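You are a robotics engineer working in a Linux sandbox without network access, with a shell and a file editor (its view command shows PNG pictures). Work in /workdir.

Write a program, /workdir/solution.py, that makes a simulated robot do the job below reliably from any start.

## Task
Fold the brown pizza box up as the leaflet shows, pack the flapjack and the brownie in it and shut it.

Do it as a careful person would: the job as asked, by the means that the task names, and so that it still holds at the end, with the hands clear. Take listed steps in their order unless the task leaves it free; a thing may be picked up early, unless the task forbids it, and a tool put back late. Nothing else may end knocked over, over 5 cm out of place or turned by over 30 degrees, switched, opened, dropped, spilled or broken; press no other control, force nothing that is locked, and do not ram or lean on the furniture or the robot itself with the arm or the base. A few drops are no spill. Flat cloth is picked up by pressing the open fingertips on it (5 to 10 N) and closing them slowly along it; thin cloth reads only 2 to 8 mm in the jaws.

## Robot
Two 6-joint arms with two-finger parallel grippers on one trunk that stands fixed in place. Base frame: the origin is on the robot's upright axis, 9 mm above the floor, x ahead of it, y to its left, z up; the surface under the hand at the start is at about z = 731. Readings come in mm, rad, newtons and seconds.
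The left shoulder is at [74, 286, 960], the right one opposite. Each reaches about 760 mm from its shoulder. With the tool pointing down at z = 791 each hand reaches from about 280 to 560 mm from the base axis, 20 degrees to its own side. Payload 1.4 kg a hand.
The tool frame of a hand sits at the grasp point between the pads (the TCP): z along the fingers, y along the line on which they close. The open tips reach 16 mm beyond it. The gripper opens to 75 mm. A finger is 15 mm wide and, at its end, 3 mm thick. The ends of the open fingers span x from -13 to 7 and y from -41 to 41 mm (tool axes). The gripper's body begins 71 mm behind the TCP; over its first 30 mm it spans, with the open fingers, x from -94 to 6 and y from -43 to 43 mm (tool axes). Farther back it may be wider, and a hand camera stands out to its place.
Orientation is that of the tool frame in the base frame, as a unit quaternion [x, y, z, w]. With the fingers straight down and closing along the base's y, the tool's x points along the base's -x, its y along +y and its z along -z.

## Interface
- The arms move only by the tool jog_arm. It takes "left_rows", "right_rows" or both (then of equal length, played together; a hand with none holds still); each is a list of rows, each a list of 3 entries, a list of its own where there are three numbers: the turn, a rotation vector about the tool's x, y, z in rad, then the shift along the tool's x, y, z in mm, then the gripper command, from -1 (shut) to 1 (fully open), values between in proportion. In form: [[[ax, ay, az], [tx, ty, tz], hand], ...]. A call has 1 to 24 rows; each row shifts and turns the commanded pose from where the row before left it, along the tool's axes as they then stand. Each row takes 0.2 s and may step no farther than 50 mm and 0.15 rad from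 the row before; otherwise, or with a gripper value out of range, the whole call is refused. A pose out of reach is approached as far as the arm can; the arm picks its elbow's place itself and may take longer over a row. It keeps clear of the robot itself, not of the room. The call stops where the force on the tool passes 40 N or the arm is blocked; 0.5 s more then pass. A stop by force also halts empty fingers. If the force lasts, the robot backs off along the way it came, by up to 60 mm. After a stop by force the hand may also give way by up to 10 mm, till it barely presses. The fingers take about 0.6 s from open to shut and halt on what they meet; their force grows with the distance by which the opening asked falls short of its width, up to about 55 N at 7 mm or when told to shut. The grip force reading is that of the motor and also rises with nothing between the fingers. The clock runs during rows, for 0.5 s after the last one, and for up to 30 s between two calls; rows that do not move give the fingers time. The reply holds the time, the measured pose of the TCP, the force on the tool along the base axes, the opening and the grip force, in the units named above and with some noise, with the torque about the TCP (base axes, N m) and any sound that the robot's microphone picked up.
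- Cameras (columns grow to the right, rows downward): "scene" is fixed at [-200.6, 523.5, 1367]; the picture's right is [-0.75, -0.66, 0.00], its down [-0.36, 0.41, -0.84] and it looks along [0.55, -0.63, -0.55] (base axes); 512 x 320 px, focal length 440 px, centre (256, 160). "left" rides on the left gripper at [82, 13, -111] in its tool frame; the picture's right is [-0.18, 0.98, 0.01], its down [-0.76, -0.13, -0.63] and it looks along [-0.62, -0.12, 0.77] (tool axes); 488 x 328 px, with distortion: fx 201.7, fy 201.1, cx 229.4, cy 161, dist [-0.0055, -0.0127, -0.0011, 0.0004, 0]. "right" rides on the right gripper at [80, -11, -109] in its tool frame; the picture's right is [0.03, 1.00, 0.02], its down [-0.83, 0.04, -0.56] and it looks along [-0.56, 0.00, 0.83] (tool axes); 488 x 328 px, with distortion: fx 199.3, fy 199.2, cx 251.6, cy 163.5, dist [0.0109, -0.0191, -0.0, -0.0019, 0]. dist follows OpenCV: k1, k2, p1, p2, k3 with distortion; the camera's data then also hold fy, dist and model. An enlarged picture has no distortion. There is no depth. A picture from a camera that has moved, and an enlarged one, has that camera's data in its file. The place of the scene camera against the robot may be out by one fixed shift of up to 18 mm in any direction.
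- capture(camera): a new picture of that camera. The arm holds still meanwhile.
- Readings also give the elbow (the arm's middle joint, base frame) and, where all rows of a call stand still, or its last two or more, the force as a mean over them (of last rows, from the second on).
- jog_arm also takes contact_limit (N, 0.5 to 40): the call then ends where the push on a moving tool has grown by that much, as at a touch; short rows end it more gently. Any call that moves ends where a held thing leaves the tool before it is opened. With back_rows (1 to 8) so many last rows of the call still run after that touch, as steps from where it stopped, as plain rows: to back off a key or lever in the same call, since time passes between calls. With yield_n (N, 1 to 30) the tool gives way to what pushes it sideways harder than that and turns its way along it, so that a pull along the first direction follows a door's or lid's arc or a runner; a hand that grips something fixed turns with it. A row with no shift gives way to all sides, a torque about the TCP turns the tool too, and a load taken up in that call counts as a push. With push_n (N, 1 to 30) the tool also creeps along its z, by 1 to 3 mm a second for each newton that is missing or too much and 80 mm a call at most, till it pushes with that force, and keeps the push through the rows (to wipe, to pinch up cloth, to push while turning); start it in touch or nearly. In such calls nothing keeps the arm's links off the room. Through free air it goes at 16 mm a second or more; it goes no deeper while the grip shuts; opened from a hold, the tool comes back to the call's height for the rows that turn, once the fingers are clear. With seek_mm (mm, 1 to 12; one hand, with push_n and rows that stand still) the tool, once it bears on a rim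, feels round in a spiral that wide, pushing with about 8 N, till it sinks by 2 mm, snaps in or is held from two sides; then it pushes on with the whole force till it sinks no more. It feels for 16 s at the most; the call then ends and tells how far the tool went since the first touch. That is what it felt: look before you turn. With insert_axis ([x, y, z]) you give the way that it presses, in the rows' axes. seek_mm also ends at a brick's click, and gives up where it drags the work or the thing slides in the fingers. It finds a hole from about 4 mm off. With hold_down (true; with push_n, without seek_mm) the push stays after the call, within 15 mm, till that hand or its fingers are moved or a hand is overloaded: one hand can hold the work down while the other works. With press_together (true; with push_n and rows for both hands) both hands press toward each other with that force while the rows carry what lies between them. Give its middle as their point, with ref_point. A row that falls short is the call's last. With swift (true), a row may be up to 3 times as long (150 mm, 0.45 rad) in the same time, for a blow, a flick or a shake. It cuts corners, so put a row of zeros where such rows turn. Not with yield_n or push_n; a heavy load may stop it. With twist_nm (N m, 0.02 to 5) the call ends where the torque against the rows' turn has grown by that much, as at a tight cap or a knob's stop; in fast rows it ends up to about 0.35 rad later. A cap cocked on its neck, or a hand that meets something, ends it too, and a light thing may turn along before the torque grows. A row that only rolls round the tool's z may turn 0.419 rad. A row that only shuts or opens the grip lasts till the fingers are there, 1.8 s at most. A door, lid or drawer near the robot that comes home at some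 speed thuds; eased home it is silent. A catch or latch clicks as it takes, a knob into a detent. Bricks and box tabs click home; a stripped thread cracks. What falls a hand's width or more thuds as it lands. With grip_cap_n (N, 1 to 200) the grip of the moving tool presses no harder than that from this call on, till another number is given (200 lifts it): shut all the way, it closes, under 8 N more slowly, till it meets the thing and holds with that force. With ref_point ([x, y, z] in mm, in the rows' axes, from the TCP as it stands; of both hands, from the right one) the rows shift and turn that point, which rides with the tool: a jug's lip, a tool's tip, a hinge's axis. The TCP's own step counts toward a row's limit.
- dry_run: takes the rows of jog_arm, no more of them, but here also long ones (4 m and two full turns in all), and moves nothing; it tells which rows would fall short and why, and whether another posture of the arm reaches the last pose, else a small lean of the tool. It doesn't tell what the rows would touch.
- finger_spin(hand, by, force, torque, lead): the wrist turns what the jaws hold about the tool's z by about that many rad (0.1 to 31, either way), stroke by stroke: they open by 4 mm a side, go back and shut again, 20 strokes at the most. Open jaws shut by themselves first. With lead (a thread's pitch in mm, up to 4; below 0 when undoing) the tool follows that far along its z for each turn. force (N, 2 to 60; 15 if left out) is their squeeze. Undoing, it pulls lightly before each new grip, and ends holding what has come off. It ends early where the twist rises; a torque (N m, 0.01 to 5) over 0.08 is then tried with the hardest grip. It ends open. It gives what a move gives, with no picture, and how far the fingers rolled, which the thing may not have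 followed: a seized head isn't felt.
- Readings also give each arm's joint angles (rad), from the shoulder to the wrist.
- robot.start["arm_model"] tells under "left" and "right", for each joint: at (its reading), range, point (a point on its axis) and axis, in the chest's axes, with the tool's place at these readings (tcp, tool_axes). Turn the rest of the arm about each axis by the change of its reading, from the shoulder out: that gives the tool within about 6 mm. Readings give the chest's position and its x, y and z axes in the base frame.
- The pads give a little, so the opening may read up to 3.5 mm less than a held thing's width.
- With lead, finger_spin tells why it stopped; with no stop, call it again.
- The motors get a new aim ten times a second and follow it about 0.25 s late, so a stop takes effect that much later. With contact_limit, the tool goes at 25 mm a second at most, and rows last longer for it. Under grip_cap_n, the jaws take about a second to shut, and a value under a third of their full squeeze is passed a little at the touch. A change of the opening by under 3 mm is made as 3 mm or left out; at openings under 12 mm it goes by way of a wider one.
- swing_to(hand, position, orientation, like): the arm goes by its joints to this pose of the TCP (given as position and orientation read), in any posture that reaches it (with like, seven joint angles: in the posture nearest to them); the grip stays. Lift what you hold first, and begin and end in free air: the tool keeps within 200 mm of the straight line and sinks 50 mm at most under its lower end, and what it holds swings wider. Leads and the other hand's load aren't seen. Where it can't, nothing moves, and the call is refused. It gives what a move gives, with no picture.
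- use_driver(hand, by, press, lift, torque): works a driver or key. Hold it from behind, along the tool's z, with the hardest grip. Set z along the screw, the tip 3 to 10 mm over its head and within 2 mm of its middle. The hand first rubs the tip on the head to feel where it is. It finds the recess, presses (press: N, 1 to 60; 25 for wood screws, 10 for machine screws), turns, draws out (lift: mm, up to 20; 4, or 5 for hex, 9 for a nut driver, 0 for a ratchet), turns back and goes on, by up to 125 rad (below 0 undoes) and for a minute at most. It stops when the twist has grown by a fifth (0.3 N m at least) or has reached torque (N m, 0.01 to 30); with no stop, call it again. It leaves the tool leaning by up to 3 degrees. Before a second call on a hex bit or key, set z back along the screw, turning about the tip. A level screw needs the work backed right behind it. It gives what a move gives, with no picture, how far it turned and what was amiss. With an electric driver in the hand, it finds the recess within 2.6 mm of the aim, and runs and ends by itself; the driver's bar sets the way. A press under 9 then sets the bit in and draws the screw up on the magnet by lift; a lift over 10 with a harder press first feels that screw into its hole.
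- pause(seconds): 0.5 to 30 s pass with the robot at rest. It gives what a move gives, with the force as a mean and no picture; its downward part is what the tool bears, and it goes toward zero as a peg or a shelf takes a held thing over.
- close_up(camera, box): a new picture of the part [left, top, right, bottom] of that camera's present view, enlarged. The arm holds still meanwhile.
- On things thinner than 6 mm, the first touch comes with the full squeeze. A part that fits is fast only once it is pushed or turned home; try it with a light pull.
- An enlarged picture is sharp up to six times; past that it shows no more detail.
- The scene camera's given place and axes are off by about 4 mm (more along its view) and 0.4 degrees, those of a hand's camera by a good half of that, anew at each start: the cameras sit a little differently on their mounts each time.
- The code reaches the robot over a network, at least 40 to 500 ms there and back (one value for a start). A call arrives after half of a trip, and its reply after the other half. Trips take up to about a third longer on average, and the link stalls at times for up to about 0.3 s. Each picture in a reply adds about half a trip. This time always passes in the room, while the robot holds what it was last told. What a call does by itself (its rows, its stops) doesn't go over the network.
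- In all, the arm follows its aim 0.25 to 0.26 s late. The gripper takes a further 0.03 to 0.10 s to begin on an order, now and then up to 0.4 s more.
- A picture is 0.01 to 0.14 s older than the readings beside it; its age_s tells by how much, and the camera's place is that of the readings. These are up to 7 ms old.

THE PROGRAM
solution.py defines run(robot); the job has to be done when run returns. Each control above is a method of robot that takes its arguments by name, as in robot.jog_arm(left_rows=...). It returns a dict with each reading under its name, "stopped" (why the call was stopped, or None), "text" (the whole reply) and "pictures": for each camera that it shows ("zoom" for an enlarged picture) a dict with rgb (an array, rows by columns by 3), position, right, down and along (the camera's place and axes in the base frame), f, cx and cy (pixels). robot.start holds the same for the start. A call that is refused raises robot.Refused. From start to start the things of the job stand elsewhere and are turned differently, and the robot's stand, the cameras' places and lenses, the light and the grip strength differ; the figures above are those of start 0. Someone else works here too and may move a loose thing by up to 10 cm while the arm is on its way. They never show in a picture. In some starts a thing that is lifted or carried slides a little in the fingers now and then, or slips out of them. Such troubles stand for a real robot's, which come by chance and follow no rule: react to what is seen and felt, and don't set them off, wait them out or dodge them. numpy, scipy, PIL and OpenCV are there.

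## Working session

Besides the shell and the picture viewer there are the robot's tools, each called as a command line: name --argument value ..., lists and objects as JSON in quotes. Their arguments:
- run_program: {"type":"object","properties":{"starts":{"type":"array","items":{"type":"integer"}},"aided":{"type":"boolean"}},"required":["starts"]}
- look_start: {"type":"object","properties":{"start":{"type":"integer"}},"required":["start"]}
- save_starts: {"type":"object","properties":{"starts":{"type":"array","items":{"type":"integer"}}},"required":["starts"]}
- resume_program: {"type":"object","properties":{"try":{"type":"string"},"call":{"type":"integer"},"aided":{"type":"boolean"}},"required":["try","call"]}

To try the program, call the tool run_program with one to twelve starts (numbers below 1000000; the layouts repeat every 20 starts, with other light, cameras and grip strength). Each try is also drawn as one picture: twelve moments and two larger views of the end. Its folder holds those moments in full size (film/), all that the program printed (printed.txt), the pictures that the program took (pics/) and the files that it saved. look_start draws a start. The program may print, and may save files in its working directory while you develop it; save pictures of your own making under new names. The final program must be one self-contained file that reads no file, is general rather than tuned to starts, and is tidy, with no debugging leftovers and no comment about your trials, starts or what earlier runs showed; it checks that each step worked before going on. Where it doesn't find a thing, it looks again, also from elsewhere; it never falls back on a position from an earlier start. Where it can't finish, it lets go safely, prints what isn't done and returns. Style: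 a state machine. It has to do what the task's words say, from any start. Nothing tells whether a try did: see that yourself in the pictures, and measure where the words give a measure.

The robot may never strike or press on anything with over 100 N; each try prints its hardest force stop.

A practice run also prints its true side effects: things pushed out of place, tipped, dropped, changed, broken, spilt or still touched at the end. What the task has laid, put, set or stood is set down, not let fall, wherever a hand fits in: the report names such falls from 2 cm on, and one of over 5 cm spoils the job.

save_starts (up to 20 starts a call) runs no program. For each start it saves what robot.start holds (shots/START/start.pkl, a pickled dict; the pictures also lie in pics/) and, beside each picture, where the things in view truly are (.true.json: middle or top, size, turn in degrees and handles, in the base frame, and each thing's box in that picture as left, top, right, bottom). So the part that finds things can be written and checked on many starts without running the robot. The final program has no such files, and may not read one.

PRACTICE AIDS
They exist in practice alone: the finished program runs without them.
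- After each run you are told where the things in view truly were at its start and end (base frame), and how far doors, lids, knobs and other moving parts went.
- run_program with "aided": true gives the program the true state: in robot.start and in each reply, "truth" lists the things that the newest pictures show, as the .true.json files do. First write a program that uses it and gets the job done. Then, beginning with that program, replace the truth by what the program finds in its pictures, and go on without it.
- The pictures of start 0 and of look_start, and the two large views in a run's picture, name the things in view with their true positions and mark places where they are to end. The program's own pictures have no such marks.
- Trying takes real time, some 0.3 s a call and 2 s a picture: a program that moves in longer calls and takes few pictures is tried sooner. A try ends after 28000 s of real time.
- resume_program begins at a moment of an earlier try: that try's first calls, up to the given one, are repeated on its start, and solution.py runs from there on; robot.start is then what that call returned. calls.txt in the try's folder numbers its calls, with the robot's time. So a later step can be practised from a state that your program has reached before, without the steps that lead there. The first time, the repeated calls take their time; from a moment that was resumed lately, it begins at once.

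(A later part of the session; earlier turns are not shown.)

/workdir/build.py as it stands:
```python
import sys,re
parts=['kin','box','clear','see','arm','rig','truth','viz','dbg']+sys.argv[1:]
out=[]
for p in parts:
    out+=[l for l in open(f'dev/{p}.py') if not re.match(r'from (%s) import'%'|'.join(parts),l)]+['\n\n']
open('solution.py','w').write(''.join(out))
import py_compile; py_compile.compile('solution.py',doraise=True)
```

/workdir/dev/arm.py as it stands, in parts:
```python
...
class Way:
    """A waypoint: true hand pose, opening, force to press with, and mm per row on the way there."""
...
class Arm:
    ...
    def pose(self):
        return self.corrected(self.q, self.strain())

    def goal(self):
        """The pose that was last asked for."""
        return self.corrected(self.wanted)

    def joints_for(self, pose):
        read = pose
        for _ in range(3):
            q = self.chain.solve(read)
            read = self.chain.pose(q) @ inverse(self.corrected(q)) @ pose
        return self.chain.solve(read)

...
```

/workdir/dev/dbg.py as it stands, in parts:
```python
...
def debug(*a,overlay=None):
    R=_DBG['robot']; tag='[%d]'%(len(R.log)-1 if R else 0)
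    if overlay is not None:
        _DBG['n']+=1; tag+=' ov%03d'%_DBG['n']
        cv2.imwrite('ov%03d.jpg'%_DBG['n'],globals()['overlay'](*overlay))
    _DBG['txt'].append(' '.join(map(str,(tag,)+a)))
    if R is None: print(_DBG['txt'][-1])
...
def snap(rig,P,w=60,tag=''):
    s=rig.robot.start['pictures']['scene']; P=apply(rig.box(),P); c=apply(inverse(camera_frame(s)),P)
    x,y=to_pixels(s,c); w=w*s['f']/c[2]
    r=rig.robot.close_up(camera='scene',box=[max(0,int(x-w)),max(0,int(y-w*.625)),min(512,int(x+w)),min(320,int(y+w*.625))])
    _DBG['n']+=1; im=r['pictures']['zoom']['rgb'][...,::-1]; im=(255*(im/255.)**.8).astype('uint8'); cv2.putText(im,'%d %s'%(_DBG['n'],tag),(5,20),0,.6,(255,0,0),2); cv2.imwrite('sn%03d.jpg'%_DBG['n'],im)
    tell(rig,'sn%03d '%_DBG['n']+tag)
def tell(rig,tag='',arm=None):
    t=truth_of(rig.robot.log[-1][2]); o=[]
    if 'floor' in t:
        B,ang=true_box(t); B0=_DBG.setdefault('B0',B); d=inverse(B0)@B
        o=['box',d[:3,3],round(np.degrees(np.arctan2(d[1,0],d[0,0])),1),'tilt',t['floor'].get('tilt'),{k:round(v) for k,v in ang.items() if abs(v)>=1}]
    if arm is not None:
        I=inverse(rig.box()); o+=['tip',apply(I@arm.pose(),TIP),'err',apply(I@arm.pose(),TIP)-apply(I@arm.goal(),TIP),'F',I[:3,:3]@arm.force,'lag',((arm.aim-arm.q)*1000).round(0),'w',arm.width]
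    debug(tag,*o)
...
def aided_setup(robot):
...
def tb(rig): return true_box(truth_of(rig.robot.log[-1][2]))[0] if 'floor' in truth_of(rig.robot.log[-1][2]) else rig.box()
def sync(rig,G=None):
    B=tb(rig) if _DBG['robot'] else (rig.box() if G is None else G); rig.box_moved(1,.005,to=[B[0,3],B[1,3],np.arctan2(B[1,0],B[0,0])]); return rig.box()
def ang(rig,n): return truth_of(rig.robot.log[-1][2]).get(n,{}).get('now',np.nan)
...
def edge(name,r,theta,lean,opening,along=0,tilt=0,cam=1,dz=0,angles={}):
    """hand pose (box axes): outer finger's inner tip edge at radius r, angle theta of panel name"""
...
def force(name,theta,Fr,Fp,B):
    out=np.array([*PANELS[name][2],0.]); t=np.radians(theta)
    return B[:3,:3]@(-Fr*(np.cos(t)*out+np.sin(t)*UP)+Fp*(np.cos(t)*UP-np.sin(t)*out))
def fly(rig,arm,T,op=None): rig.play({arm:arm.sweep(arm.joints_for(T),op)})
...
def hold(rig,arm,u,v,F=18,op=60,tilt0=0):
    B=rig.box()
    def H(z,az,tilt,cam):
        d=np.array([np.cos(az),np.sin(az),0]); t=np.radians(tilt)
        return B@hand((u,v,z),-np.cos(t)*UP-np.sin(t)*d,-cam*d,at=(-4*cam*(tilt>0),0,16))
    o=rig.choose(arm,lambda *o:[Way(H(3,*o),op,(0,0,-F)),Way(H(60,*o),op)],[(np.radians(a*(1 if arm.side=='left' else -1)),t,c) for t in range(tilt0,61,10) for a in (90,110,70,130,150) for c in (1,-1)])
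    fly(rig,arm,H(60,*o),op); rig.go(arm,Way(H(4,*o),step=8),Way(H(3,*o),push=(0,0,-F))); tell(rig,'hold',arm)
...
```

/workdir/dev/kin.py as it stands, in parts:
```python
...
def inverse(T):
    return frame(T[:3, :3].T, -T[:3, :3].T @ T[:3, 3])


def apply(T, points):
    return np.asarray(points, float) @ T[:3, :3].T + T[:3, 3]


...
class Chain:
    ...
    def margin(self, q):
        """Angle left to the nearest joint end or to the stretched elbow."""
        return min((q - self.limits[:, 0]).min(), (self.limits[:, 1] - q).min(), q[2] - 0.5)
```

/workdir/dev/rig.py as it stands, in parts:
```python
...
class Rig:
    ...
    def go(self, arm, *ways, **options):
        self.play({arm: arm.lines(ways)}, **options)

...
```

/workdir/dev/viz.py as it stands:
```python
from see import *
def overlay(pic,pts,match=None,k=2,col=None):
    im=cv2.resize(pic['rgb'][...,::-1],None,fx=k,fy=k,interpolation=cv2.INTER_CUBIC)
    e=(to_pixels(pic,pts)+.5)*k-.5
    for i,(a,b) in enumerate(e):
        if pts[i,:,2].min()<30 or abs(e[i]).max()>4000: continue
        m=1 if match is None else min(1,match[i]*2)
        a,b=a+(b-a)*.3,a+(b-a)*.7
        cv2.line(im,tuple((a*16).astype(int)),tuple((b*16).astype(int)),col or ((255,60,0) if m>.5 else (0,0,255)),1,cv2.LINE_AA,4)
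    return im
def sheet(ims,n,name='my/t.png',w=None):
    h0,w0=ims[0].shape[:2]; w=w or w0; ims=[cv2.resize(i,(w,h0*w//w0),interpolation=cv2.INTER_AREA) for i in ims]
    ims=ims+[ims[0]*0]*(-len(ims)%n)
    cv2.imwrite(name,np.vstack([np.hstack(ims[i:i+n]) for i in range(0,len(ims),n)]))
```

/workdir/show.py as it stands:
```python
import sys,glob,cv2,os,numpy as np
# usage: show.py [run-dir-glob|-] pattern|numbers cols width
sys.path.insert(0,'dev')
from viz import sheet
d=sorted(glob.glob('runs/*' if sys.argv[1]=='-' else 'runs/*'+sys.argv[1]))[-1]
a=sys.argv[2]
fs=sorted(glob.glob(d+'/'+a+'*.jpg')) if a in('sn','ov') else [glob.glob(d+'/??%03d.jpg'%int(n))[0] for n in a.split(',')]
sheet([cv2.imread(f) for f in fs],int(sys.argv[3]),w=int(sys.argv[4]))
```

run_program --starts '[9]' --aided true

```text
start 9: the program ran to its end; ended at 273 s after 98 calls; force stops 0; side effects: bake box is still touched; picture: runs/013_start9/film.png
truly, at the start (base frame, mm): brown pizza box middle [367.0, -165.0, 742.0], turned 173.0 degrees; flapjack middle [423.0, 169.0, 761.0], turned 75.0 degrees; brown pizza box inside top [367.0, -167.0, 744.0], turned 173.0 degrees; brownie middle [338.0, 215.0, 761.0], turned -106.0 degrees; brown pizza box right side middle [257.0, -151.0, 742.0], turned to 0.0 degrees (shut 90.0, open 0.0); brown pizza box right front ear middle [272.0, -35.0, 742.0], turned to -0.0 degrees (shut 90.0, open 0.0); brown pizza box front wall middle [382.0, -50.0, 742.0], turned to -0.0 degrees (shut 90.0, open 0.0); brown pizza box right back ear middle [243.0, -265.0, 742.0], turned to 0.0 degrees (shut 90.0, open 0.0); brown pizza box back wall middle [353.0, -280.0, 742.0], turned to -0.0 degrees (shut 90.0, open 0.0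); brown pizza box wall top middle [385.0, -23.0, 742.0], turned to -0.0 degrees (shut 90.0, open 0.0); brown pizza box inner wall middle [388.0, 4.0, 742.0], turned to 0.0 degrees (shut 90.0, open 0.0); brown pizza box left side middle [477.0, -179.0, 742.0], turned to 0.0 degrees (shut 90.0, open 0.0); brown pizza box left front ear middle [492.0, -62.0, 742.0], turned to -0.0 degrees (shut 90.0, open 0.0); brown pizza box left back ear middle [462.0, -293.0, 742.0], turned to 0.0 degrees (shut 90.0, open 0.0); brown pizza box right lid wing middle [239.0, -380.0, 742.0], turned to 0.0 degrees (shut 90.0, open 0.0); brown pizza box lid middle [339.0, -389.0, 742.0], turned to 0.0 degrees (shut 90.0, open 0.0)
truly, at the end (base frame, mm): brown pizza box middle [378.0, -164.0, 742.0], turned 174.0 degrees; brown pizza box inside top [377.0, -166.0, 744.0], turned 174.0 degrees; brownie middle [338.0, 215.0, 761.0], turned -106.0 degrees; brown pizza box back wall middle [366.0, -279.0, 743.0], turned to 0.0 degrees (shut 90.0, open 0.0); brown pizza box right side middle [267.0, -153.0, 743.0], turned to 1.0 degrees (shut 90.0, open 0.0); brown pizza box left side middle [488.0, -175.0, 743.0], turned to 1.1 degrees (shut 90.0, open 0.0); brown pizza box left back ear middle [477.0, -275.0, 767.0], turned to 62.3 degrees (shut 90.0, open 0.0); brown pizza box right back ear middle [256.0, -268.0, 743.0], turned to 0.0 degrees (shut 90.0, open 0.0); brown pizza box wall top middle [392.0, -21.0, 743.0], turned to -0.3 degrees (shut 90.0, open 0.0); brown pizza box inner wall middle [394.0, 5.0, 743.0], turned to -0.1 degrees (shut 90.0, open 0.0); brown pizza box front wall middle [389.0, -49.0, 743.0], turned to 0.2 degrees (shut 90.0, open 0.0); brown pizza box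 left front ear middle [499.0, -58.0, 743.0], turned to 0.0 degrees (shut 90.0, open 0.0); brown pizza box right front ear middle [279.0, -36.0, 743.0], turned to 0.0 degrees (shut 90.0, open 0.0); brown pizza box lid middle [356.0, -389.0, 743.0], turned to -0.0 degrees (shut 90.0, open 0.0); brown pizza box right lid wing middle [255.0, -382.0, 743.0], turned to 0.0 degrees (shut 90.0, open 0.0); brown pizza box left lid wing middle [455.0, -402.0, 743.0], turned to 0.0 degrees (shut 90.0, open 0.0)
truly, parts that move: brown pizza box right side turns from 90 (shut) to 0 (open) degrees: 0 at the start, 0 to 1 on the way, 1 at the end; brown pizza box right front ear turns from 90 (shut) to 0 (open) degrees: -0 at the start, -0 to -0 on the way, 0 at the end; brown pizza box front wall turns from 90 (shut) to 0 (open) degrees: -0 at the start, -0 to 0.2 on the way, 0.2 at the end; brown pizza box right back ear turns from 90 (shut) to 0 (open) degrees: 0 at the start, 0 to 0 on the way, 0 at the end; brown pizza box back wall turns from 90 (shut) to 0 (open) degrees: -0 at the start, -0 to -0 on the way, 0 at the end; brown pizza box wall top turns from 90 (shut) to 0 (open) degrees: -0 at the start, -0.3 to -0 on the way, -0.3 at the end; brown pizza box inner wall turns from 90 (shut) to 0 (open) degrees: 0 at the start, -0.1 to 0 on the way, -0.1 at the end; brown pizza box left side turns from 90 (shut) to 0 (open) degrees: 0 at the start, 0 to 5.6 on the way, 1.1 at the end
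```

```bash
cd /workdir && grep -v ' look ' $(ls -d runs/*|tail -1)/debug.txt; python3 show.py - sn 3 480
```

```text
[5] lens right [ 4.2  1.2 -0.9]
[20] lens left [-2.  -2.6 -2.8]
[28] ! choose left [1.57, 30.0, -1.0] 0.0 [ -74.5 -152.7 -145.6   -4.4]
[30] hold box [-0.  -0.1  0.3] -0.0 tilt 0 {} tip [-6.1 81.1  0.9] err [-6.   4.5 -4.1] F [ 0.1 -0.1 21.2] lag [ -2. 123.  74.  74.  51.  -3.] w 59.6
[30] ! choose right [-1, 0] 0.0 [ -12.1 -174.4  -25.6   -2.9]
[38] bite back ear+ box [-0.  -0.2  0.5] -0.1 tilt 0 {} tip [ 112.7 -122.2    7.4] err [-1.4 -3.3  2.3] F [-0.7 -8.4  9.5] lag [  48.   38.   12.  -30. -124.   46.] w 50.4
[40] sn010 arc box [ 0.1 -0.1  0.4] -0.1 tilt 0 {'back ear+': 9}
[40]  box [ 0.1 -0.1  0.4] -0.1 tilt 0 {'back ear+': 9} tip [ 112.3 -106.1   37.9] err [-1.8 -0.1 -2.6] F [ 0.2 -2.3 -3.5] lag [ 24. -29. -12.   3. -39.  30.] w 50.0
[40] [ 0.3  2.1 -1.1]
[41] released box [ 0.1 -0.1  0.4] -0.1 tilt 0 {'back ear+': 9}
[42] 5s box [ 0.1 -0.2  0.5] -0.1 tilt 0 {'back ear+': 9}
[43] to 60 box [ 0.2 -0.2  0.5] -0.1 tilt 0 {'back ear+': 70} tip [110.7 -79.4  42.7] err [-3.4  6.6 -1.1] F [-3.5 -1.1 -2.5] lag [  5. -18. -17.   6.  12.  19.] w 50.0
[43] [ 0.5 -0.2  1.3]
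[44] released box [ 0.3 -0.1  0.5] -0.0 tilt 0 {'back ear+': 34}
[45] to 90 box [ 0.3 -0.2  0.6] -0.1 tilt 0 {'back ear+': 99} tip [115.3 -58.   42.6] err [1.2 6.  1.8] F [-11.2  -4.9   1.3] lag [  8.  31. -26.  15.   9.  15.] w 50.0
[45] [-0.1  0.3  0.2]
[46] released box [ 0.2 -0.2  0.6] -0.1 tilt 0 {'back ear+': 50}
[47] to 120 box [ 0.3 -0.2  0.6] -0.1 tilt 0 {'back ear+': 130} tip [117.  -49.8  35.5] err [ 3.   7.  -0.6] F [-11.1  -5.1   1.1] lag [  8.  34. -27.  22.   9.  17.] w 20.4
[47] [-0.3  0.   0.2]
[48] released box [ 0.2 -0.3  0.5] -0.1 tilt 0 {'back ear+': 67}
[50] sn011 10s box [ 0.3 -0.3  0.5] -0.1 tilt 0 {'back ear+': 67}
[51] ! choose right [1, 30] 0.1 [ -7.5 -97.   -8.3  -3. ]
[59] bite side+ box [ 0.3 -0.3  0.3] -0.1 tilt 0 {'back ear+': 47} tip [100.6 -14.2  11.7] err [  2.4 -18.5   1.6] F [11.6 -7.5  6.2] lag [ 42.  34.  50. 104. -45.   1.] w 75.0
[61] sn012 arc box [-0.2  0.4  0.5] -0.6 tilt 0 {'side+': 6, 'back ear+': 62}
[61]  box [-0.2  0.4  0.5] -0.6 tilt 0 {'side+': 6, 'back ear+': 62} tip [75.2  3.4 40.2] err [-11.8  -0.9  -0.8] F [10.6 -1.6 -1.9] lag [ 12. -27.  31.  52. -33.  29.] w 75.0
[61] [-1.6  0.6  1. ]
[62] released box [-0.3  0.4  0.6] -0.6 tilt 0 {'side+': 1, 'back ear+': 62}
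[63] 5s box [-0.3  0.4  0.6] -0.6 tilt 0 {'side+': 1, 'back ear+': 62}
[65] sn013 10s box [-0.1  0.3  0.6] -0.6 tilt 0 {'side+': 1, 'back ear+': 62}
[66] ! choose right [-1, -30] 3.3 [  3.2 -11.  -37.8  -3. ]
[75] bite side- box [0.  0.3 0.6] -0.6 tilt 0 {'side+': 1, 'back ear+': 62} tip [-105.1  -25.7   10.3] err [-6.8  0.1  0.2] F [-11.1  -5.4  10.3] lag [  -5.    2.  -54. -144.   68.    7.] w 75.0
[77] sn014 arc box [8.7 1.1 0.6] 1.3 tilt 0 {'side-': 1, 'side+': 1, 'back ear+': 62}
[77]  box [8.7 1.1 0.6] 1.3 tilt 0 {'side-': 1, 'side+': 1, 'back ear+': 62} tip [-52.2 -23.4  57.4] err [34.9  2.4 16.4] F [-0.5  0.3 -4.6] lag [ -6. -13. -16.  23. -13.  -4.] w 75.0
[77] [-0.1  0.4 -0.7]
[78] released box [8.7 1.1 0.6] 1.3 tilt 0 {'side-': 1, 'side+': 1, 'back ear+': 62}
[79] 5s box [8.7 1.1 0.6] 1.4 tilt 0 {'side-': 1, 'side+': 1, 'back ear+': 62}
[81] sn015 10s box [8.7 1.1 0.6] 1.4 tilt 0 {'side-': 1, 'side+': 1, 'back ear+': 62}
[86] ! choose right [-1.57, 30.0, 1.0] 0.0 [ -24.5 -156.2 -439.5   -4.3]
[88] hold box [9.2 1.9 0.4] 1.2 tilt 0 {'side-': 1, 'side+': 1, 'back ear+': 62} tip [ -4.6 -38.8   4.9] err [-4.6 -2.2  0.1] F [-3.1 -2.4 25.2] lag [  1.  87.  33. -27. 216.  23.] w 59.6
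[88] ! choose left [1, 0] 0.0 [ -41.1 -137.1 -114.9   -3.1]
[91] bite front box [9.4 2.1 0.5] 1.3 tilt 0 {'side-': 1, 'side+': 1, 'back ear+': 62} tip [  0.4 165.6   6.1] err [ 0.4 -1.9  0.8] F [-3.3  9.6  3.2] lag [ 34.  18. -11. -84. -94.  34.] w 50.4
[93] sn016 arc box [9.6 2.1 0.5] 1.4 tilt 0 {'side-': 1, 'side+': 1, 'back ear+': 62}
[93]  box [9.6 2.1 0.5] 1.4 tilt 0 {'side-': 1, 'side+': 1, 'back ear+': 62} tip [ -1.1 132.3  61.6] err [ -1.1 -11.7  -8.3] F [ 0.7 -1.3 -3.1] lag [ -0. -15. -36.  30. -13.  12.] w 50.0
[93] [-0.1  1.   5.4]
[94] released box [9.6 2.1 0.5] 1.4 tilt 0 {'side-': 1, 'side+': 1, 'back ear+': 62}
[95] 5s box [9.6 2.2 0.5] 1.4 tilt 0 {'side-': 1, 'side+': 1, 'back ear+': 62}
[97] sn017 10s box [10.   2.4  0.5] 1.5 tilt 0 {'side-': 1, 'side+': 1, 'back ear+': 62}
```

```bash
cd /workdir
grep -v ' look ' runs/010_start6/debug.txt | cut -c1-220 | tail -22;  grep -v ' look ' runs/009_start9/debug.txt | cut -c1-200 | tail -32; python3 show.py - 10,12,14,16 2 512
```

```text
[41] 5s 0.5 tip [ 96.8 -61.   18.4] F [ 7.8  0.1 -2.1] lag [  7. -27.   8.  -9. -10.   3.] box [-3.7 -1.3 -0. ]
[42] sn010  box [-1.5 -1.2 -0. ] -1.2 tilt 0 {}
[44] (125, 7) 0.5 tip [135.7 -59.9   2.9] F [ 9.8 -0.2 -2.9] lag [ 11. -25.   8.  20.  -0.  21.] box [-3.7 -1.3 -0. ]
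[45] (115, 10) -0.0 tip [123.1 -61.1   4.1] F [ 8.4 -0.  -3.2] lag [ 12. -36.  18.   4.  -4.  19.] box [-3.7 -1.3  0. ]
[46] (108, 14) -0.0 tip [114.9 -60.6   9.2] F [ 7.7 -0.  -2.8] lag [  9. -34.  18.  -2.  -6.  17.] box [-3.7 -1.3  0. ]
[47] (102, 18) -0.0 tip [108.  -60.3  14.3] F [ 7.6 -0.1 -2.8] lag [  8. -30.  15.  -4.  -7.  16.] box [-3.7 -1.3  0. ]
[48] (145, 18) -0.0 tip [149.5 -56.7  19.2] F [-9.7 -0.4  0.8] lag [ -7.  26. -23.  15.   4. -12.] box [-3.7 -1.3  0. ]
[49] (100, 22) 0.0 tip [103.4 -60.4  16.5] F [ 7.8  0.3 -2.6] lag [  7. -37.  18. -13.  -8.  15.] box [-3.6 -1.5  0. ]
[50] (94, 25) 0.0 tip [ 98.9 -60.   20.1] F [ 8.1 -0.2 -2.7] lag [  7. -40.  25. -16. -10.  15.] box [-3.6 -1.5  0. ]
[51] (88, 25) 0.0 tip [ 97.7 -60.4  21.3] F [ 9.   0.2 -2.7] lag [ 10. -31.  18.   7. -12.  17.] box [-3.5 -1.5  0. ]
[52] (125, 25) 0.0 tip [128.7 -57.6  24.8] F [-9.1 -0.2  1. ] lag [ -6.  23. -23.  16.  -0. -11.] box [-3.5 -1.5  0. ]
[53] (88, 25) 0.0 tip [ 97.4 -60.2  20.8] F [ 8.7 -0.  -2.9] lag [  9. -34.  21.   3. -12.  17.] box [-3.5 -1.5  0. ]
[54] (82, 25) 0.0 tip [ 98.6 -59.9  21.4] F [10.  -1.  -2.8] lag [ 13. -34.  27.  23. -14.  17.] box [-3.5 -1.5  0. ]
[55] (76, 25) 0.0 tip [ 99.2 -59.8  22.5] F [10.8 -2.  -2.8] lag [ 17. -32.  31.  42. -17.  12.] box [-3.5 -1.5  0. ]
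[56] (120, 25) 0.0 tip [123.9 -59.1  24.5] F [-8.6  0.1  1.2] lag [ -4.  19. -18.  10.  -4.  -9.] box [-3.5 -1.5  0. ]
[57] (76, 25) 0.0 tip [ 99.3 -60.2  22.9] F [10.6 -1.3 -2.8] lag [ 17. -28.  26.  49. -20.   8.] box [-3.5 -1.5  0. ]
[58] (70, 25) 0.0 tip [ 99.7 -60.6  23.7] F [11.1 -1.7 -3.1] lag [ 20. -28.  31.  67. -26.   4.] box [-3.5 -1.5  0. ]
[59] (64, 25) 0.0 tip [100.1 -60.9  25. ] F [12.7 -2.4 -2.7] lag [ 24. -23.  30.  93. -31.  -4.] box [-3.5 -1.5  0. ]
[60] (58, 25) 0.0 tip [100.6 -61.   25.6] F [13.6 -2.8 -2.9] lag [ 28. -26.  38. 109. -36.  -7.] box [-3.5 -1.6  0. ]
[61] (120, 25) 0.0 tip [124.9 -59.8  24.2] F [-8.7 -0.2  1.2] lag [ -3.  19. -19.  15.  -6.  -6.] box [-3.5 -1.6  0. ]
[62] 20s 0.0 tip [124.7 -59.7  24.2] F [-8.7 -0.2  1.2] lag [ -3.  19. -19.  15.  -6.  -6.] box [-3.4 -1.8  0. ]
[63] sn011  box [-1.2 -1.7  0. ] -1.1 tilt 0 {}
[5] lens right [ 4.2  1.2 -1. ]
[20] lens left [-2.  -2.6 -2.8]
[37] pad 5 4 [-1.8 -0.2] [0.1, -0.0, -0.0] [-1.7  0.3] [3.4, 1.4, 1.0] [-1.8  8.1] rest [0.6, 1.3, 1.0]
[38] flat box [ 0.1 -0.1  0.3] -0.1 tilt 0 {}
[49] pad 5 8 [-3.2 -0.2] [0.6, -0.1, 0.1] [-2.9  1.2] [2.8, 0.9, 0.6] [-3.2  6.7] rest [0.8, 1.0, 0.6]
[50] flat box [ 0.4 -0.2  0.2] 0.0 tilt 0 {}
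[58] pad 20 4 [-1.3 -1.1] [1.3, 0.1, 0.0] [-1.3  1.7] [3.9, 1.9, 1.5] [-1.9  9.3] rest [0.4, 1.2, 1.4]
[59] flat box [ 0.6 -0.2  0.3] 0.1 tilt 0 {}
[70] pad 20 8 [-2.9 -0.2] [0.2, -0.1, 0.1] [-2.8  0.8] [3.0, 1.8, 1.5] [-3.1  8.4] rest [0.5, 1.2, 1.3]
[71] flat box [ 0.7 -0.2  0.3] 0.1 tilt 0 {}
[82] pad 35 2 [-1.1 -1.7] [0.0, -0.1, 0.1] [-2.5  4. ] [0.0, -0.1, 0.1] [-3.7 12.1] rest [0.0, -0.1, 0.1]
[83] flat box [ 0.7 -0.2  0.3] 0.1 tilt 0 {}
[94] pad 35 4 [-1.1 -1. ] [0.0, -0.1, 0.1] [-13.7  13.3] [0.0, -0.1, 0.1] [-14.6  20.6] rest [0.0, -0.1, 0.1]
[95] flat box [ 0.7 -0.2  0.3] 0.1 tilt 0 {}
[106] pad 35 8 [-2.7 -0.6] [0.0, -0.1, 0.0] [-29.6  26. ] [0.0, -0.1, 0.0] [-31.1  29.1] rest [0.0, -0.1, 0.0]
[107] flat box [ 0.7 -0.2  0.2] 0.1 tilt 0 {}
[115] pad 50 4 [-2.6  0.4] [0.0, -0.0, 0.0] [-8.3 13. ] [0.0, -0.0, 0.0] [-10.7  19.2] rest [0.0, -0.0, 0.0]
[116] flat box [ 0.7 -0.2  0.2] 0.1 tilt 0 {}
[127] pad 50 8 [-3.  -0.9] [1.8, 1.1, 0.9] [-3.2  5. ] [4.6, 3.9, 3.5] [-4.7 14.7] rest [0.1, 0.8, 0.9]
[128] flat box [ 0.7 -0.2  0.2] 0.1 tilt 0 {}
[139] pad 62 4 [-6.2  8.6] [-0.0, -0.0, 0.0] [-6.3  9.3] [-0.0, -0.0, 0.0] [-6.7 17.7] rest [-0.0, -0.0, 0.0]
[140] flat box [ 0.7 -0.2  0.2] 0.1 tilt 0 {}
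[151] pad 62 8 [-12.2   4.6] [0.0, -0.0, 0.0] [-12.6  12.1] [0.0, -0.0, 0.0] [-14.7  21. ] rest [0.0, -0.0, 0.0]
[152] flat box [ 0.7 -0.2  0.2] 0.1 tilt 0 {}
[163] shut 20 6 [-2.7 -0.3] [0.0, -0.0, 0.0] [-26.1  15.9] [0.0, -0.0, 0.0] [-28.6  22.6] rest [0.0, -0.0, 0.0]
[164] flat box [ 0.8 -0.2  0.2] 0.1 tilt 0 {}
[175] pad 20 2 [-0.7 -0.3] [1.1, 0.2, 0.0] [-3.6  9.3] [1.1, 0.2, 0.0] [-7.5 16. ] rest [1.1, 0.2, 0.0]
[176] flat box [ 0.9 -0.1  0.3] 0.2 tilt 0 {}
```

View /workdir/my/t.png

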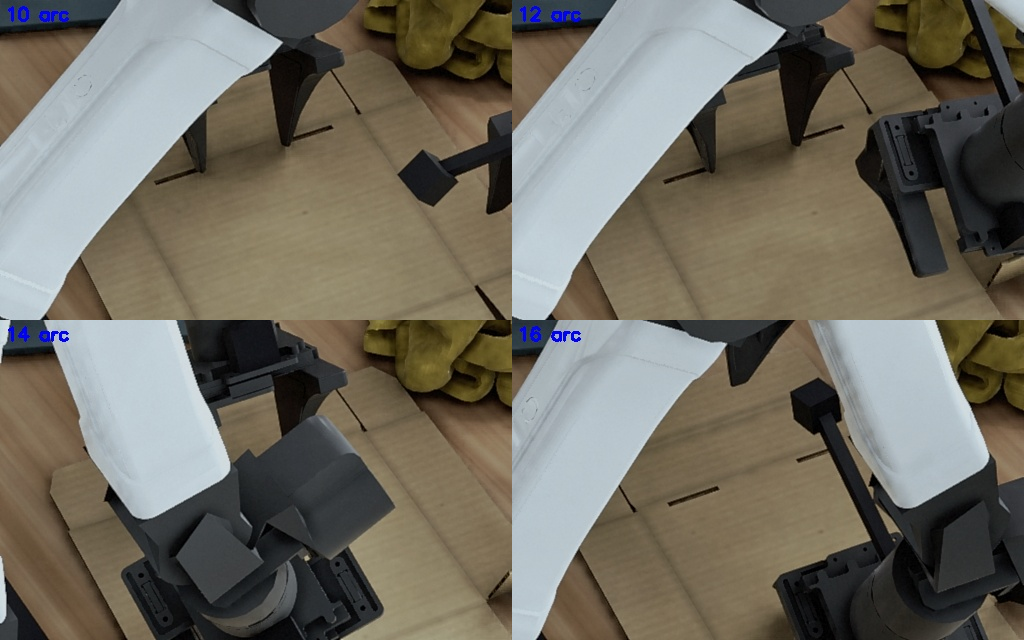

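```bash
cd /workdir && grep -v ' look ' runs/010_start6/debug.txt | cut -c1-160 | head -16|tail -14;  grep -v ' look ' runs/008_start6/debug.txt | cut -c1-220 | tail -14; sed -n '/^def main/,$p' runs/010_start6/solution.py | head -14
```

```text
[37] touch 0.0 tip [134.1 -60.6   1.4] F [10.6  0.9  0.6] lag [  8.  10.  47. 146. -12.  39.] box [-1.9 -0.2  0. ]
[38] arc 3.5 tip [133.9 -60.7   4.3] F [12.5  0.1 -4. ] lag [  9. -21.  40. 191. -21.  42.] box [-3.8 -1.3 -0.1]
[39] arc 0.5 tip [ 80.8 -71.   11.9] F [ 7.5  1.1 -2.6] lag [  8. -25.  11.  15. -16.  17.] box [-3.8 -1.3 -0. ]
[40] free 0.5 tip [ 97.  -60.9  18.4] F [ 7.8  0.1 -2.1] lag [  7. -27.   8.  -9. -10.   3.] box [-3.8 -1.3 -0. ]
[41] 5s 0.5 tip [ 96.8 -61.   18.4] F [ 7.8  0.1 -2.1] lag [  7. -27.   8.  -9. -10.   3.] box [-3.7 -1.3 -0. ]
[42] sn010  box [-1.5 -1.2 -0. ] -1.2 tilt 0 {}
[44] (125, 7) 0.5 tip [135.7 -59.9   2.9] F [ 9.8 -0.2 -2.9] lag [ 11. -25.   8.  20.  -0.  21.] box [-3.7 -1.3 -0. ]
[45] (115, 10) -0.0 tip [123.1 -61.1   4.1] F [ 8.4 -0.  -3.2] lag [ 12. -36.  18.   4.  -4.  19.] box [-3.7 -1.3  0. ]
[46] (108, 14) -0.0 tip [114.9 -60.6   9.2] F [ 7.7 -0.  -2.8] lag [  9. -34.  18.  -2.  -6.  17.] box [-3.7 -1.3  0. ]
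[47] (102, 18) -0.0 tip [108.  -60.3  14.3] F [ 7.6 -0.1 -2.8] lag [  8. -30.  15.  -4.  -7.  16.] box [-3.7 -1.3  0. ]
[48] (145, 18) -0.0 tip [149.5 -56.7  19.2] F [-9.7 -0.4  0.8] lag [ -7.  26. -23.  15.   4. -12.] box [-3.7 -1.3  0. ]
[49] (100, 22) 0.0 tip [103.4 -60.4  16.5] F [ 7.8  0.3 -2.6] lag [  7. -37.  18. -13.  -8.  15.] box [-3.6 -1.5  0. ]
[50] (94, 25) 0.0 tip [ 98.9 -60.   20.1] F [ 8.1 -0.2 -2.7] lag [  7. -40.  25. -16. -10.  15.] box [-3.6 -1.5  0. ]
[51] (88, 25) 0.0 tip [ 97.7 -60.4  21.3] F [ 9.   0.2 -2.7] lag [ 10. -31.  18.   7. -12.  17.] box [-3.5 -1.5  0. ]
[53] sn012  box [-0.2 -0.1  0. ] -0.2 tilt 0 {}
[54] arc 20 box [-2.4 -0.9 -0. ] -1.3 tilt 0 {'side+': 3} tip [ 92.  -71.   12.7] err [ -2.9  -4.8 -11.4] F [11.6 -0.1 -4.1] lag [ 10. -30.  30. 111. -28.  18.] w 75.0
[55] arc 30 box [-3.4 -1.3 -0.1] -1.8 tilt 0 {'side+': 1} tip [ 59.3 -72.2  22.1] err [-32.1  -6.   -9.6] F [ 8.5 -0.2 -3.3] lag [ 10. -37.  21.   3. -16.  14.] w 75.0
[56] arc 45 box [-3.4 -1.4 -0.1] -1.8 tilt 0 {'side+': 1} tip [ 55.3 -71.2  31.9] err [-28.5  -5.   -9.8] F [ 7.5 -0.7 -2.5] lag [  9. -36.  22.  -8. -14.  19.] w 75.0
[57] sn013  box [-3.4 -1.4 -0.1] -1.8 tilt 0 {'side+': 1}
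[58] arc 60 box [-3.4 -1.4 -0.1] -1.8 tilt 0 {'side+': 1} tip [ 55.2 -70.6  38.1] err [-18.7  -4.4 -11.1] F [ 8.2 -1.2 -1. ] lag [  9. -32.  17. -16. -14.  15.] w 75.0
[59] arc 75 box [-3.4 -1.4 -0.1] -1.8 tilt 0 {'side+': 1} tip [ 52.9 -69.6  42.6] err [ -9.3  -3.4 -11.5] F [ 8.4 -0.6 -1.8] lag [  9. -34.  21. -17. -13.  10.] w 75.0
[60] arc 90 box [-3.4 -1.4 -0.1] -1.8 tilt 0 {'side+': 1} tip [ 49.1 -68.   44.6] err [ -0.7  -1.8 -11.1] F [ 8.2 -0.5 -2.3] lag [  7. -31.  16. -14. -12.   9.] w 75.0
[61] sn014  box [-3.4 -1.4 -0.1] -1.8 tilt 0 {'side+': 1}
[62] back box [-3.4 -1.4 -0.1] -1.8 tilt 0 {'side+': 1} tip [ 56.9 -67.   53.3] err [-1.5 -0.9 -1.4] F [-7.   0.1  0.7] lag [ -5.  19. -21.  15. -14.  -2.] w 75.0
[63] back box [-3.4 -1.4 -0.1] -1.8 tilt 0 {'side+': 1} tip [ 71.8 -65.2  54.9] err [-1.6  1.   0.2] F [-8.3  0.7  0.8] lag [ -8.  23. -19.  11.  -9. -15.] w 75.0
[64] back box [-3.4 -1.4 -0.1] -1.8 tilt 0 {'side+': 1} tip [ 91.2 -65.1  54.8] err [-2.1  1.1  0.1] F [-9.3  0.6  0.5] lag [ -8.  26. -25.  15.  -4. -13.] w 75.0
[65] sn015  box [-3.4 -1.4 -0.1] -1.8 tilt 0 {'side+': 1}
[67] sn016  box [-3.3 -1.5 -0.1] -1.8 tilt 0 {'side+': 1}
def main(robot):
    rig=aided_setup(robot); L,R=rig.arms; B=rig.box()
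    H=lambda z:B@hand((-30,60,z),(0,-.5,-1),(0,1,0))
    rig.go(L,Way(H(20),75),Way(H(5),step=4),Way(H(4),push=(0,0,-20)))
    Rm=hand((0,0,0),(-.12,.12,-1),(0,-1,0))[:3,:3]; s=np.sign(Rm[0,1]); op=50
    C,W=lowest(Rm,op,s); off=np.array([W[:,0].min(),W[:,1].mean(),W[:,2].min()])
    E=lambda u,h:B@frame(Rm,np.array([u,-60,h])-off)
    P=lambda:((inverse(tb(rig))@R.pose())[:3,3]+off)
    def rep(t): debug(t,ang(rig,'side+'),'tip',P(),'F',R.force,'lag',((R.aim-R.q)*1000).round(),'box',(inverse(B)@tb(rig))[:3,3])
    rig.play({R:R.sweep(R.joints_for(E(140,60)),op)}); rig.go(R,Way(E(139,8),step=8)); rig.trim(R)
    F=7
    rig.go(R,Way(E(139,0),step=3),Way(E(139,0),push=(0,0,-2)),Way(E(134.5,0),push=(0,0,-1.5),step=2),Way(E(134.5,0),push=(-F,0,-1.5),step=4)); rep('touch')
    for i in range(14):
        p=P(); a=np.arctan2(p[2],p[0]-85); r=np.hypot(p[2],p[0]-85)
```

```bash
cd /workdir && cat > dev/e5.py <<'EOF'
def main(robot):
    rig=aided_setup(robot); L,R=rig.arms; A=R; n='side+'; Lr=48; op=50
    hold(rig,L,-30,50,25,tilt0=40); good=None
    trials=[(12,3,0,1),(12,2,0,1),(12,4.5,0,1),(5,3,0,1),(20,3,0,1),(12,3,0,-1),(12,3,20,1),(12,3,-20,1),(12,3,20,-1),(5,4.5,0,1),None]
    for tr in trials:
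        last=tr is None
        if last and good is None: break
        lean,F,tilt,cam=tr or good; B=sync(rig)
        E=lambda r,t,dz=0,l=None,o=op:B@edge(n,r,t,lean if l is None else l,o,20,tilt,cam,dz)
        if A.chain.margin(A.joints_for(E(Lr+8,0,dz=30)))<.05: debug('!skip',tr); continue
        at=apply(inverse(E(Lr,0)),apply(B,[134.5,20,1.5])); P=lambda:apply(inverse(tb(rig))@A.pose(),at)[[0,2]]-[134.5,0]
        fly(rig,A,E(Lr+8,0,dz=30),op); rig.go(A,Way(E(Lr+5,0,dz=3),step=8),Way(E(Lr+4,0,-1.5),push=(0,0,-7),step=4)); o=[P()]
        rig.go(A,Way(E(Lr+4,0,-1.5),push=(0,0,-1.5)),Way(E(Lr,0,-1.5),push=force(n,0,F+1,-1.5,B),step=3)); o+=[P()]
        rig.go(A,Way(E(Lr,0,-1.5),push=force(n,0,F,-9,B),step=6)); o+=[P()]
        for i in range(9):
            rig.go(A,Way(E(Lr,0,-1.5+2*i),push=force(n,0,F,0,B),step=6),rest=0); a=ang(rig,n); o+=['%.1f/%.1f'%(a*.838,P()[1])]
            if P()[0]<-7 or a>6: break
        debug(tr,*o,((A.aim-A.q)*1000).round())
        if a>6 and good is None: good=tr
        if last and a>6:
            for t in (15,25,40,60,80,100):
                rig.go(A,Way(E(Lr-max(t-20,0)*.15,t,-1.5),push=force(n,t,max(F*(1-t/40),0),0,B),step=3)); tell(rig,t,A)
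            for t,l in ((120,0),(140,-15),(155,-25),(170,-25)):
                rig.go(A,Way(E(34,t,3*(t>130),l,0),0,step=4)); tell(rig,t,A)
            rig.go(A,Way(A.goal(),push=(0,0,-8))); snap(rig,(60,0,20),150); tell(rig,'',A)
            for t,l in ((140,-15),(100,0),(50,12)):
                rig.go(A,Way(E(40,t,3*(t>130),l,0),0,step=4)); tell(rig,t,A)
            snap(rig,(60,0,20),150); break
        rig.go(A,Way(E(Lr+8,0,P()[1]+(10 if P()[0]<-7 else 0)),step=10),Way(E(Lr+8,0,20)),Way(E(Lr-10,0,20)),Way(E(Lr-10,0,2),step=8),Way(E(Lr-10,0,2),push=(0,0,-7)),Way(E(Lr-10,0,25)))
EOF
python3 build.py e5 && python3 mock.py 4
```

```text
close: hands 301 trunk 128 margin 0.11 ['rig=aided_setup(robot); L,R=rig.arms; A=']
[0] ! choose left [1.57, 40.0, -1.0] 0.0 [ -72.5  -73.7 -198.6   -4.1]
[0] !skip (20, 3, 0, 1)
[0] !skip (12, 3, -20, 1)
close: hands 8 trunk 84 margin 0.15 ['rig.go(A,Way(E(Lr-max(t-20,0)*.15,t,-1.5']
close: hands 11 trunk 84 margin 0.12 ['rig.go(A,Way(E(34,t,3*(t>130),l,0),0,ste']
close: hands -7 trunk 84 margin 0.07 ['rig.go(A,Way(E(34,t,3*(t>130),l,0),0,ste']
close: hands -26 trunk 84 margin 0.05 ['rig.go(A,Way(E(34,t,3*(t>130),l,0),0,ste']
close: hands -28 trunk 84 margin 0.05 ['rig.go(A,Way(E(34,t,3*(t>130),l,0),0,ste']
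close: hands -28 trunk 84 margin 0.06 ['rig.go(A,Way(A.goal(),push=(0,0,-8))); s']
close: hands -7 trunk 84 margin 0.10 ['rig.go(A,Way(E(40,t,3*(t>130),l,0),0,ste']
4 ok 161.4 s
```

```bash
cd /workdir && sed -i 's/,o,20,tilt/,o,-30,tilt/; s/\[134.5,20,1.5\]/[134.5,-30,1.5]/; s/hold(rig,L,-30,50,25,tilt0=40)/hold(rig,L,-30,50,25,75,tilt0=50)/; s/(20,3,0,1)/(18,3,20,1)/' dev/e5.py; python3 build.py e5 && python3 mock.py 4 10 2
```

```text
close: hands 301 trunk 128 margin 0.11 ['rig=aided_setup(robot); L,R=rig.arms; A=']
[0] ! choose left [1.57, 50.0, -1.0] 0.6 [ -56.9  -53.4 -217.1    0.6]
close: hands 81 trunk 63 margin 0.12 ['fly(rig,A,E(Lr+8,0,dz=30),op); rig.go(A,']
close: hands -3 trunk 63 margin 0.22 ['rig.go(A,Way(E(34,t,3*(t>130),l,0),0,ste']
close: hands -15 trunk 63 margin 0.20 ['rig.go(A,Way(E(34,t,3*(t>130),l,0),0,ste']
close: hands -15 trunk 63 margin 0.20 ['rig.go(A,Way(E(34,t,3*(t>130),l,0),0,ste']
close: hands -15 trunk 63 margin 0.21 ['rig.go(A,Way(A.goal(),push=(0,0,-8))); s']
close: hands -2 trunk 63 margin 0.24 ['rig.go(A,Way(E(40,t,3*(t>130),l,0),0,ste']
4 ok 179.60000000000002 s
[0] ! choose left [1.57, 50.0, -1.0] 4.0 [ -77.6  -88.8 -165.     4. ]
close: hands 81 trunk 99 margin 0.10 ['fly(rig,A,E(Lr+8,0,dz=30),op); rig.go(A,']
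close: hands 82 trunk 99 margin 0.09 ['fly(rig,A,E(Lr+8,0,dz=30),op); rig.go(A,']
close: hands 79 trunk 99 margin 0.11 ['rig.go(A,Way(E(Lr+4,0,-1.5),push=(0,0,-1']
close: hands 79 trunk 99 margin 0.10 ['rig.go(A,Way(E(Lr,0,-1.5),push=force(n,0']
close: hands 79 trunk 99 margin 0.10 ['rig.go(A,Way(E(Lr,0,-1.5+2*i),push=force']
close: hands 67 trunk 99 margin 0.08 ['rig.go(A,Way(E(Lr+8,0,P()[1]+(10 if P()[']
close: hands -0 trunk 99 margin 0.12 ['rig.go(A,Way(E(34,t,3*(t>130),l,0),0,ste']
close: hands -17 trunk 99 margin 0.09 ['rig.go(A,Way(E(34,t,3*(t>130),l,0),0,ste']
close: hands -19 trunk 94 margin 0.09 ['rig.go(A,Way(E(34,t,3*(t>130),l,0),0,ste']
close: hands -19 trunk 94 margin 0.10 ['rig.go(A,Way(A.goal(),push=(0,0,-8))); s']
close: hands 0 trunk 99 margin 0.14 ['rig.go(A,Way(E(40,t,3*(t>130),l,0),0,ste']
10 ok 177.60000000000002 s
[0] ! choose left [1.57, 50.0, -1.0] 1.8 [ -80.8  -51.6 -152.6    1.8]
close: hands -3 trunk 62 margin 0.38 ['rig.go(A,Way(E(34,t,3*(t>130),l,0),0,ste']
close: hands -20 trunk 62 margin 0.37 ['rig.go(A,Way(E(34,t,3*(t>130),l,0),0,ste']
close: hands -22 trunk 62 margin 0.37 ['rig.go(A,Way(E(34,t,3*(t>130),l,0),0,ste']
close: hands -22 trunk 62 margin 0.38 ['rig.go(A,Way(A.goal(),push=(0,0,-8))); s']
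close: hands -2 trunk 62 margin 0.40 ['rig.go(A,Way(E(40,t,3*(t>130),l,0),0,ste']
2 ok 179.4 s
```

```bash
cd /workdir && sed -i 's/(140,-15)/(140,0)/g; s/(155,-25),(170,-25)/(155,0),(170,0)/; s/hold(rig,L,-30,50/hold(rig,L,-40,55/' dev/e5.py; python3 build.py e5 && python3 mock.py 2
```

```text
[0] ! choose left [1.57, 50.0, -1.0] 1.8 [ -76.4  -42.3 -157.9    1.8]
2 ok 178.0 s
```

run_program --starts '[2]' --aided true

```text
start 2: the program ran to its end; ended at 295 s after 172 calls; force stops 0; side effects: bake box is still touched; picture: runs/014_start2/film.png
truly, at the start (base frame, mm): brown pizza box middle [313.0, -177.0, 744.0], turned -175.0 degrees; flapjack middle [279.0, 183.0, 763.0], turned 91.0 degrees; brown pizza box inside top [313.0, -178.0, 745.0], turned -175.0 degrees; brownie middle [364.0, 166.0, 763.0], turned 86.0 degrees; brown pizza box front wall middle [303.0, -61.0, 744.0], turned to -0.0 degrees (shut 90.0, open 0.0); brown pizza box wall top middle [300.0, -34.0, 744.0], turned to -0.0 degrees (shut 90.0, open 0.0); brown pizza box left side middle [423.0, -167.0, 744.0], turned to 0.0 degrees (shut 90.0, open 0.0); brown pizza box right side middle [202.0, -186.0, 744.0], turned to 0.0 degrees (shut 90.0, open 0.0); brown pizza box inner wall middle [298.0, -7.0, 744.0], turned to 0.0 degrees (shut 90.0, open 0.0); brown pizza box left front ear middle [413.0, -50.0, 744.0], turned to -0.0 degrees (shut 90.0, open 0.0); brown pizza box right front ear middle [192.0, -69.0, 744.0], turned to -0.0 degrees (shut 90.0, open 0.0); brown pizza box back wall middle [323.0, -292.0, 744.0], turned to -0.0 degrees (shut 90.0, open 0.0); brown pizza box left back ear middle [433.0, -282.0, 744.0], turned to 0.0 degrees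 (shut 90.0, open 0.0); brown pizza box right back ear middle [212.0, -301.0, 744.0], turned to 0.0 degrees (shut 90.0, open 0.0); brown pizza box lid middle [332.0, -402.0, 744.0], turned to 0.0 degrees (shut 90.0, open 0.0); yellow t-shirt middle [597.0, -61.0, 774.0], its own corners (two of the hem, then the upper outer ends) [[518.0, -67.0, 744.0], [590.0, -57.0, 744.0], [647.0, -158.0, 744.0], [541.0, 15.0, 744.0]], the middle of its top edge [681.0, -82.0, 747.0], 21% lying open
truly, at the end (base frame, mm): brown pizza box middle [310.0, -178.0, 744.0], turned -176.0 degrees; flapjack middle [279.0, 183.0, 763.0], turned 91.0 degrees; brown pizza box inside top [310.0, -179.0, 745.0], turned -176.0 degrees; brown pizza box left side middle [421.0, -170.0, 744.0], turned to -0.0 degrees (shut 90.0, open 0.0); brown pizza box front wall middle [303.0, -62.0, 744.0], turned to 0.0 degrees (shut 90.0, open 0.0); brown pizza box left back ear middle [428.0, -285.0, 744.0], turned to 0.1 degrees (shut 90.0, open 0.0); brown pizza box wall top middle [301.0, -35.0, 744.0], turned to -0.0 degrees (shut 90.0, open 0.0); brown pizza box right front ear middle [192.0, -68.0, 744.0], turned to 0.0 degrees (shut 90.0, open 0.0); brown pizza box right side middle [200.0, -185.0, 744.0], turned to 0.0 degrees (shut 90.0, open 0.0); brown pizza box inner wall middle [299.0, -8.0, 744.0], turned to -0.0 degrees (shut 90.0, open 0.0); brown pizza box back wall middle [318.0, -293.0, 744.0], turned to 0.0 degrees (shut 90.0, open 0.0); brown pizza box left front ear middle [413.0, -53.0, 744.0], turned to 0.0 degrees (shut 90.0, open 0.0); brown pizza box right back ear middle [208.0, -300.0, 744.0], turned to 0.0 degrees (shut 90.0, open 0.0); brown pizza box left lid wing middle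 [426.0, -400.0, 744.0], turned to -0.0 degrees (shut 90.0, open 0.0); brown pizza box lid middle [326.0, -404.0, 744.0], turned to -0.0 degrees (shut 90.0, open 0.0); yellow t-shirt middle [597.0, -61.0, 774.0], its own corners (two of the hem, then the upper outer ends) [[518.0, -67.0, 744.0], [590.0, -57.0, 744.0], [647.0, -158.0, 744.0], [541.0, 15.0, 744.0]], the middle of its top edge [681.0, -82.0, 747.0], 21% lying open
truly, parts that move: brown pizza box front wall turns from 90 (shut) to 0 (open) degrees: -0 at the start, -0 to -0 on the way, 0 at the end; brown pizza box wall top turns from 90 (shut) to 0 (open) degrees: -0 at the start, -0 to -0 on the way, -0 at the end; brown pizza box left side turns from 90 (shut) to 0 (open) degrees: 0 at the start, 0 to 6 on the way, -0 at the end; brown pizza box right side turns from 90 (shut) to 0 (open) degrees: 0 at the start, 0 to 0 on the way, 0 at the end; brown pizza box inner wall turns from 90 (shut) to 0 (open) degrees: 0 at the start, 0 to 0 on the way, -0 at the end; brown pizza box left front ear turns from 90 (shut) to 0 (open) degrees: -0 at the start, -0 to -0 on the way, 0 at the end; brown pizza box right front ear turns from 90 (shut) to 0 (open) degrees: -0 at the start, -0 to -0 on the way, 0 at the end; brown pizza box back wall turns from 90 (shut) to 0 (open) degrees: -0 at the start, -0 to -0 on the way, 0 at the end
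```

```bash
cd /workdir && grep -v ' look ' $(ls -d runs/*|tail -1)/debug.txt; python3 show.py - sn 2 480
```

```text
[5] lens right [-1.7  0.   4.7]
[20] lens left [-2.1 -1.2  0. ]
[28] ! choose left [1.57, 50.0, -1.0] 0.2 [ -78.9  -42.4 -154.2    0.2]
[30] hold box [-0.  0.  0.] 0.0 tilt 0 {} tip [-40.8  62.5  -7.4] err [ -0.8  10.1 -13.4] F [ 0.7 -1.1 23.7] lag [  3. 139.  83. 342.  86.   6.] w 75.1
[43] (12, 3, 0, 1) [ 4.3 -1.3] [2.5 0.8] [ 2.7 -0.4] -0.0/0.9 -0.0/1.6 -0.0/1.5 0.3/2.1 1.0/3.0 1.0/3.3 1.0/3.5 1.6/4.0 3.0/5.5 [ 35. -31. -17. 112.  22. -14.]
[56] (12, 2, 0, 1) [ 5.1 -1.3] [3.7 1.1] [ 3.7 -0.3] -0.0/1.0 -0.0/1.5 0.0/1.9 0.0/2.0 1.0/3.5 1.0/3.5 1.1/4.5 0.6/7.1 [ 27. -32. -15.  34.  20. -19.]
[70] (12, 4.5, 0, 1) [ 5.2 -1.3] [-2.1  0.6] [-2.1 -0.7] -0.0/0.8 0.0/1.2 0.0/1.4 0.6/2.2 1.8/3.5 2.8/4.4 3.2/5.0 3.9/5.9 4.3/6.3 [ 27. -30.  -3. 137.  17. -25.]
[84] (5, 3, 0, 1) [ 2.9 -2. ] [0.8 0.2] [ 0.6 -1.1] -0.0/0.4 -0.0/0.7 0.0/0.9 2.0/3.0 2.0/3.1 2.0/3.2 2.0/3.7 2.9/4.5 3.4/5.0 [ 30. -38. -10. 106.  19. -14.]
[98] (18, 3, 20, 1) [ 5.1 -0.4] [-0.9  2. ] [-0.8  0.4] 0.0/2.3 0.0/2.7 0.0/3.0 0.0/3.1 0.3/3.5 0.3/3.7 1.6/5.0 1.8/5.4 3.1/6.8 [ 29. -38. -14. 100.  33. -24.]
[113] (12, 3, 0, -1) [ 5.5 -1.3] [1.6 0.5] [ 2.1 -0.9] -0.0/0.6 -0.0/1.0 -0.0/1.4 0.0/1.3 0.6/2.1 0.6/2.4 1.4/3.1 2.1/4.0 3.2/5.2 [ 32. -34. -10. 106.   3.   6.]
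[128] (12, 3, 20, 1) [ 4.4 -0.7] [2.9 1.5] [3.2 0. ] -0.0/1.9 -0.0/2.7 -0.0/2.8 -0.0/3.1 -0.0/3.2 1.3/4.7 2.2/5.6 2.6/6.3 1.0/9.0 [ 26. -33. -16.  97.  34. -16.]
[141] (12, 3, -20, 1) [ 4.1 -0.8] [0.2 1. ] [ 0.4 -0.1] -0.0/1.3 0.0/1.7 1.1/2.8 1.7/3.5 2.4/4.6 2.7/4.9 3.2/5.4 0.8/9.3 [ 33. -27.  -7.  40.  10. -20.]
[156] (12, 3, 20, -1) [ 3.5 -1.1] [-0.1  0.7] [ 0.3 -0.3] -0.0/1.0 -0.0/1.3 0.0/1.4 1.7/3.2 1.7/3.5 1.7/3.6 1.7/3.7 2.0/4.1 3.2/5.3 [ 30. -33. -14. 118.  -3.  -1.]
[171] (5, 4.5, 0, 1) [ 1.7 -1.7] [-3.   0.1] [-3.2 -1.2] 0.0/0.6 0.0/0.7 0.0/1.0 0.6/1.7 2.3/3.5 2.3/3.9 2.8/4.7 3.9/5.5 5.0/6.7 [ 28. -28.  -4. 137.  14. -20.]Traceback (most recent call last):
  File "/workdir/show.py", line 8, in <module>
    sheet([cv2.imread(f) for f in fs],int(sys.argv[3]),w=int(sys.argv[4]))
    ~~~~~^^^^^^^^^^^^^^^^^^^^^^^^^^^^^^^^^^^^^^^^^^^^^^^^^^^^^^^^^^^^^^^^^
  File "/workdir/dev/viz.py", line 12, in sheet
    h0,w0=ims[0].shape[:2]; w=w or w0; ims=[cv2.resize(i,(w,h0*w//w0),interpolation=cv2.INTER_AREA) for i in ims]
          ~~~^^^
IndexError: list index out of range
```

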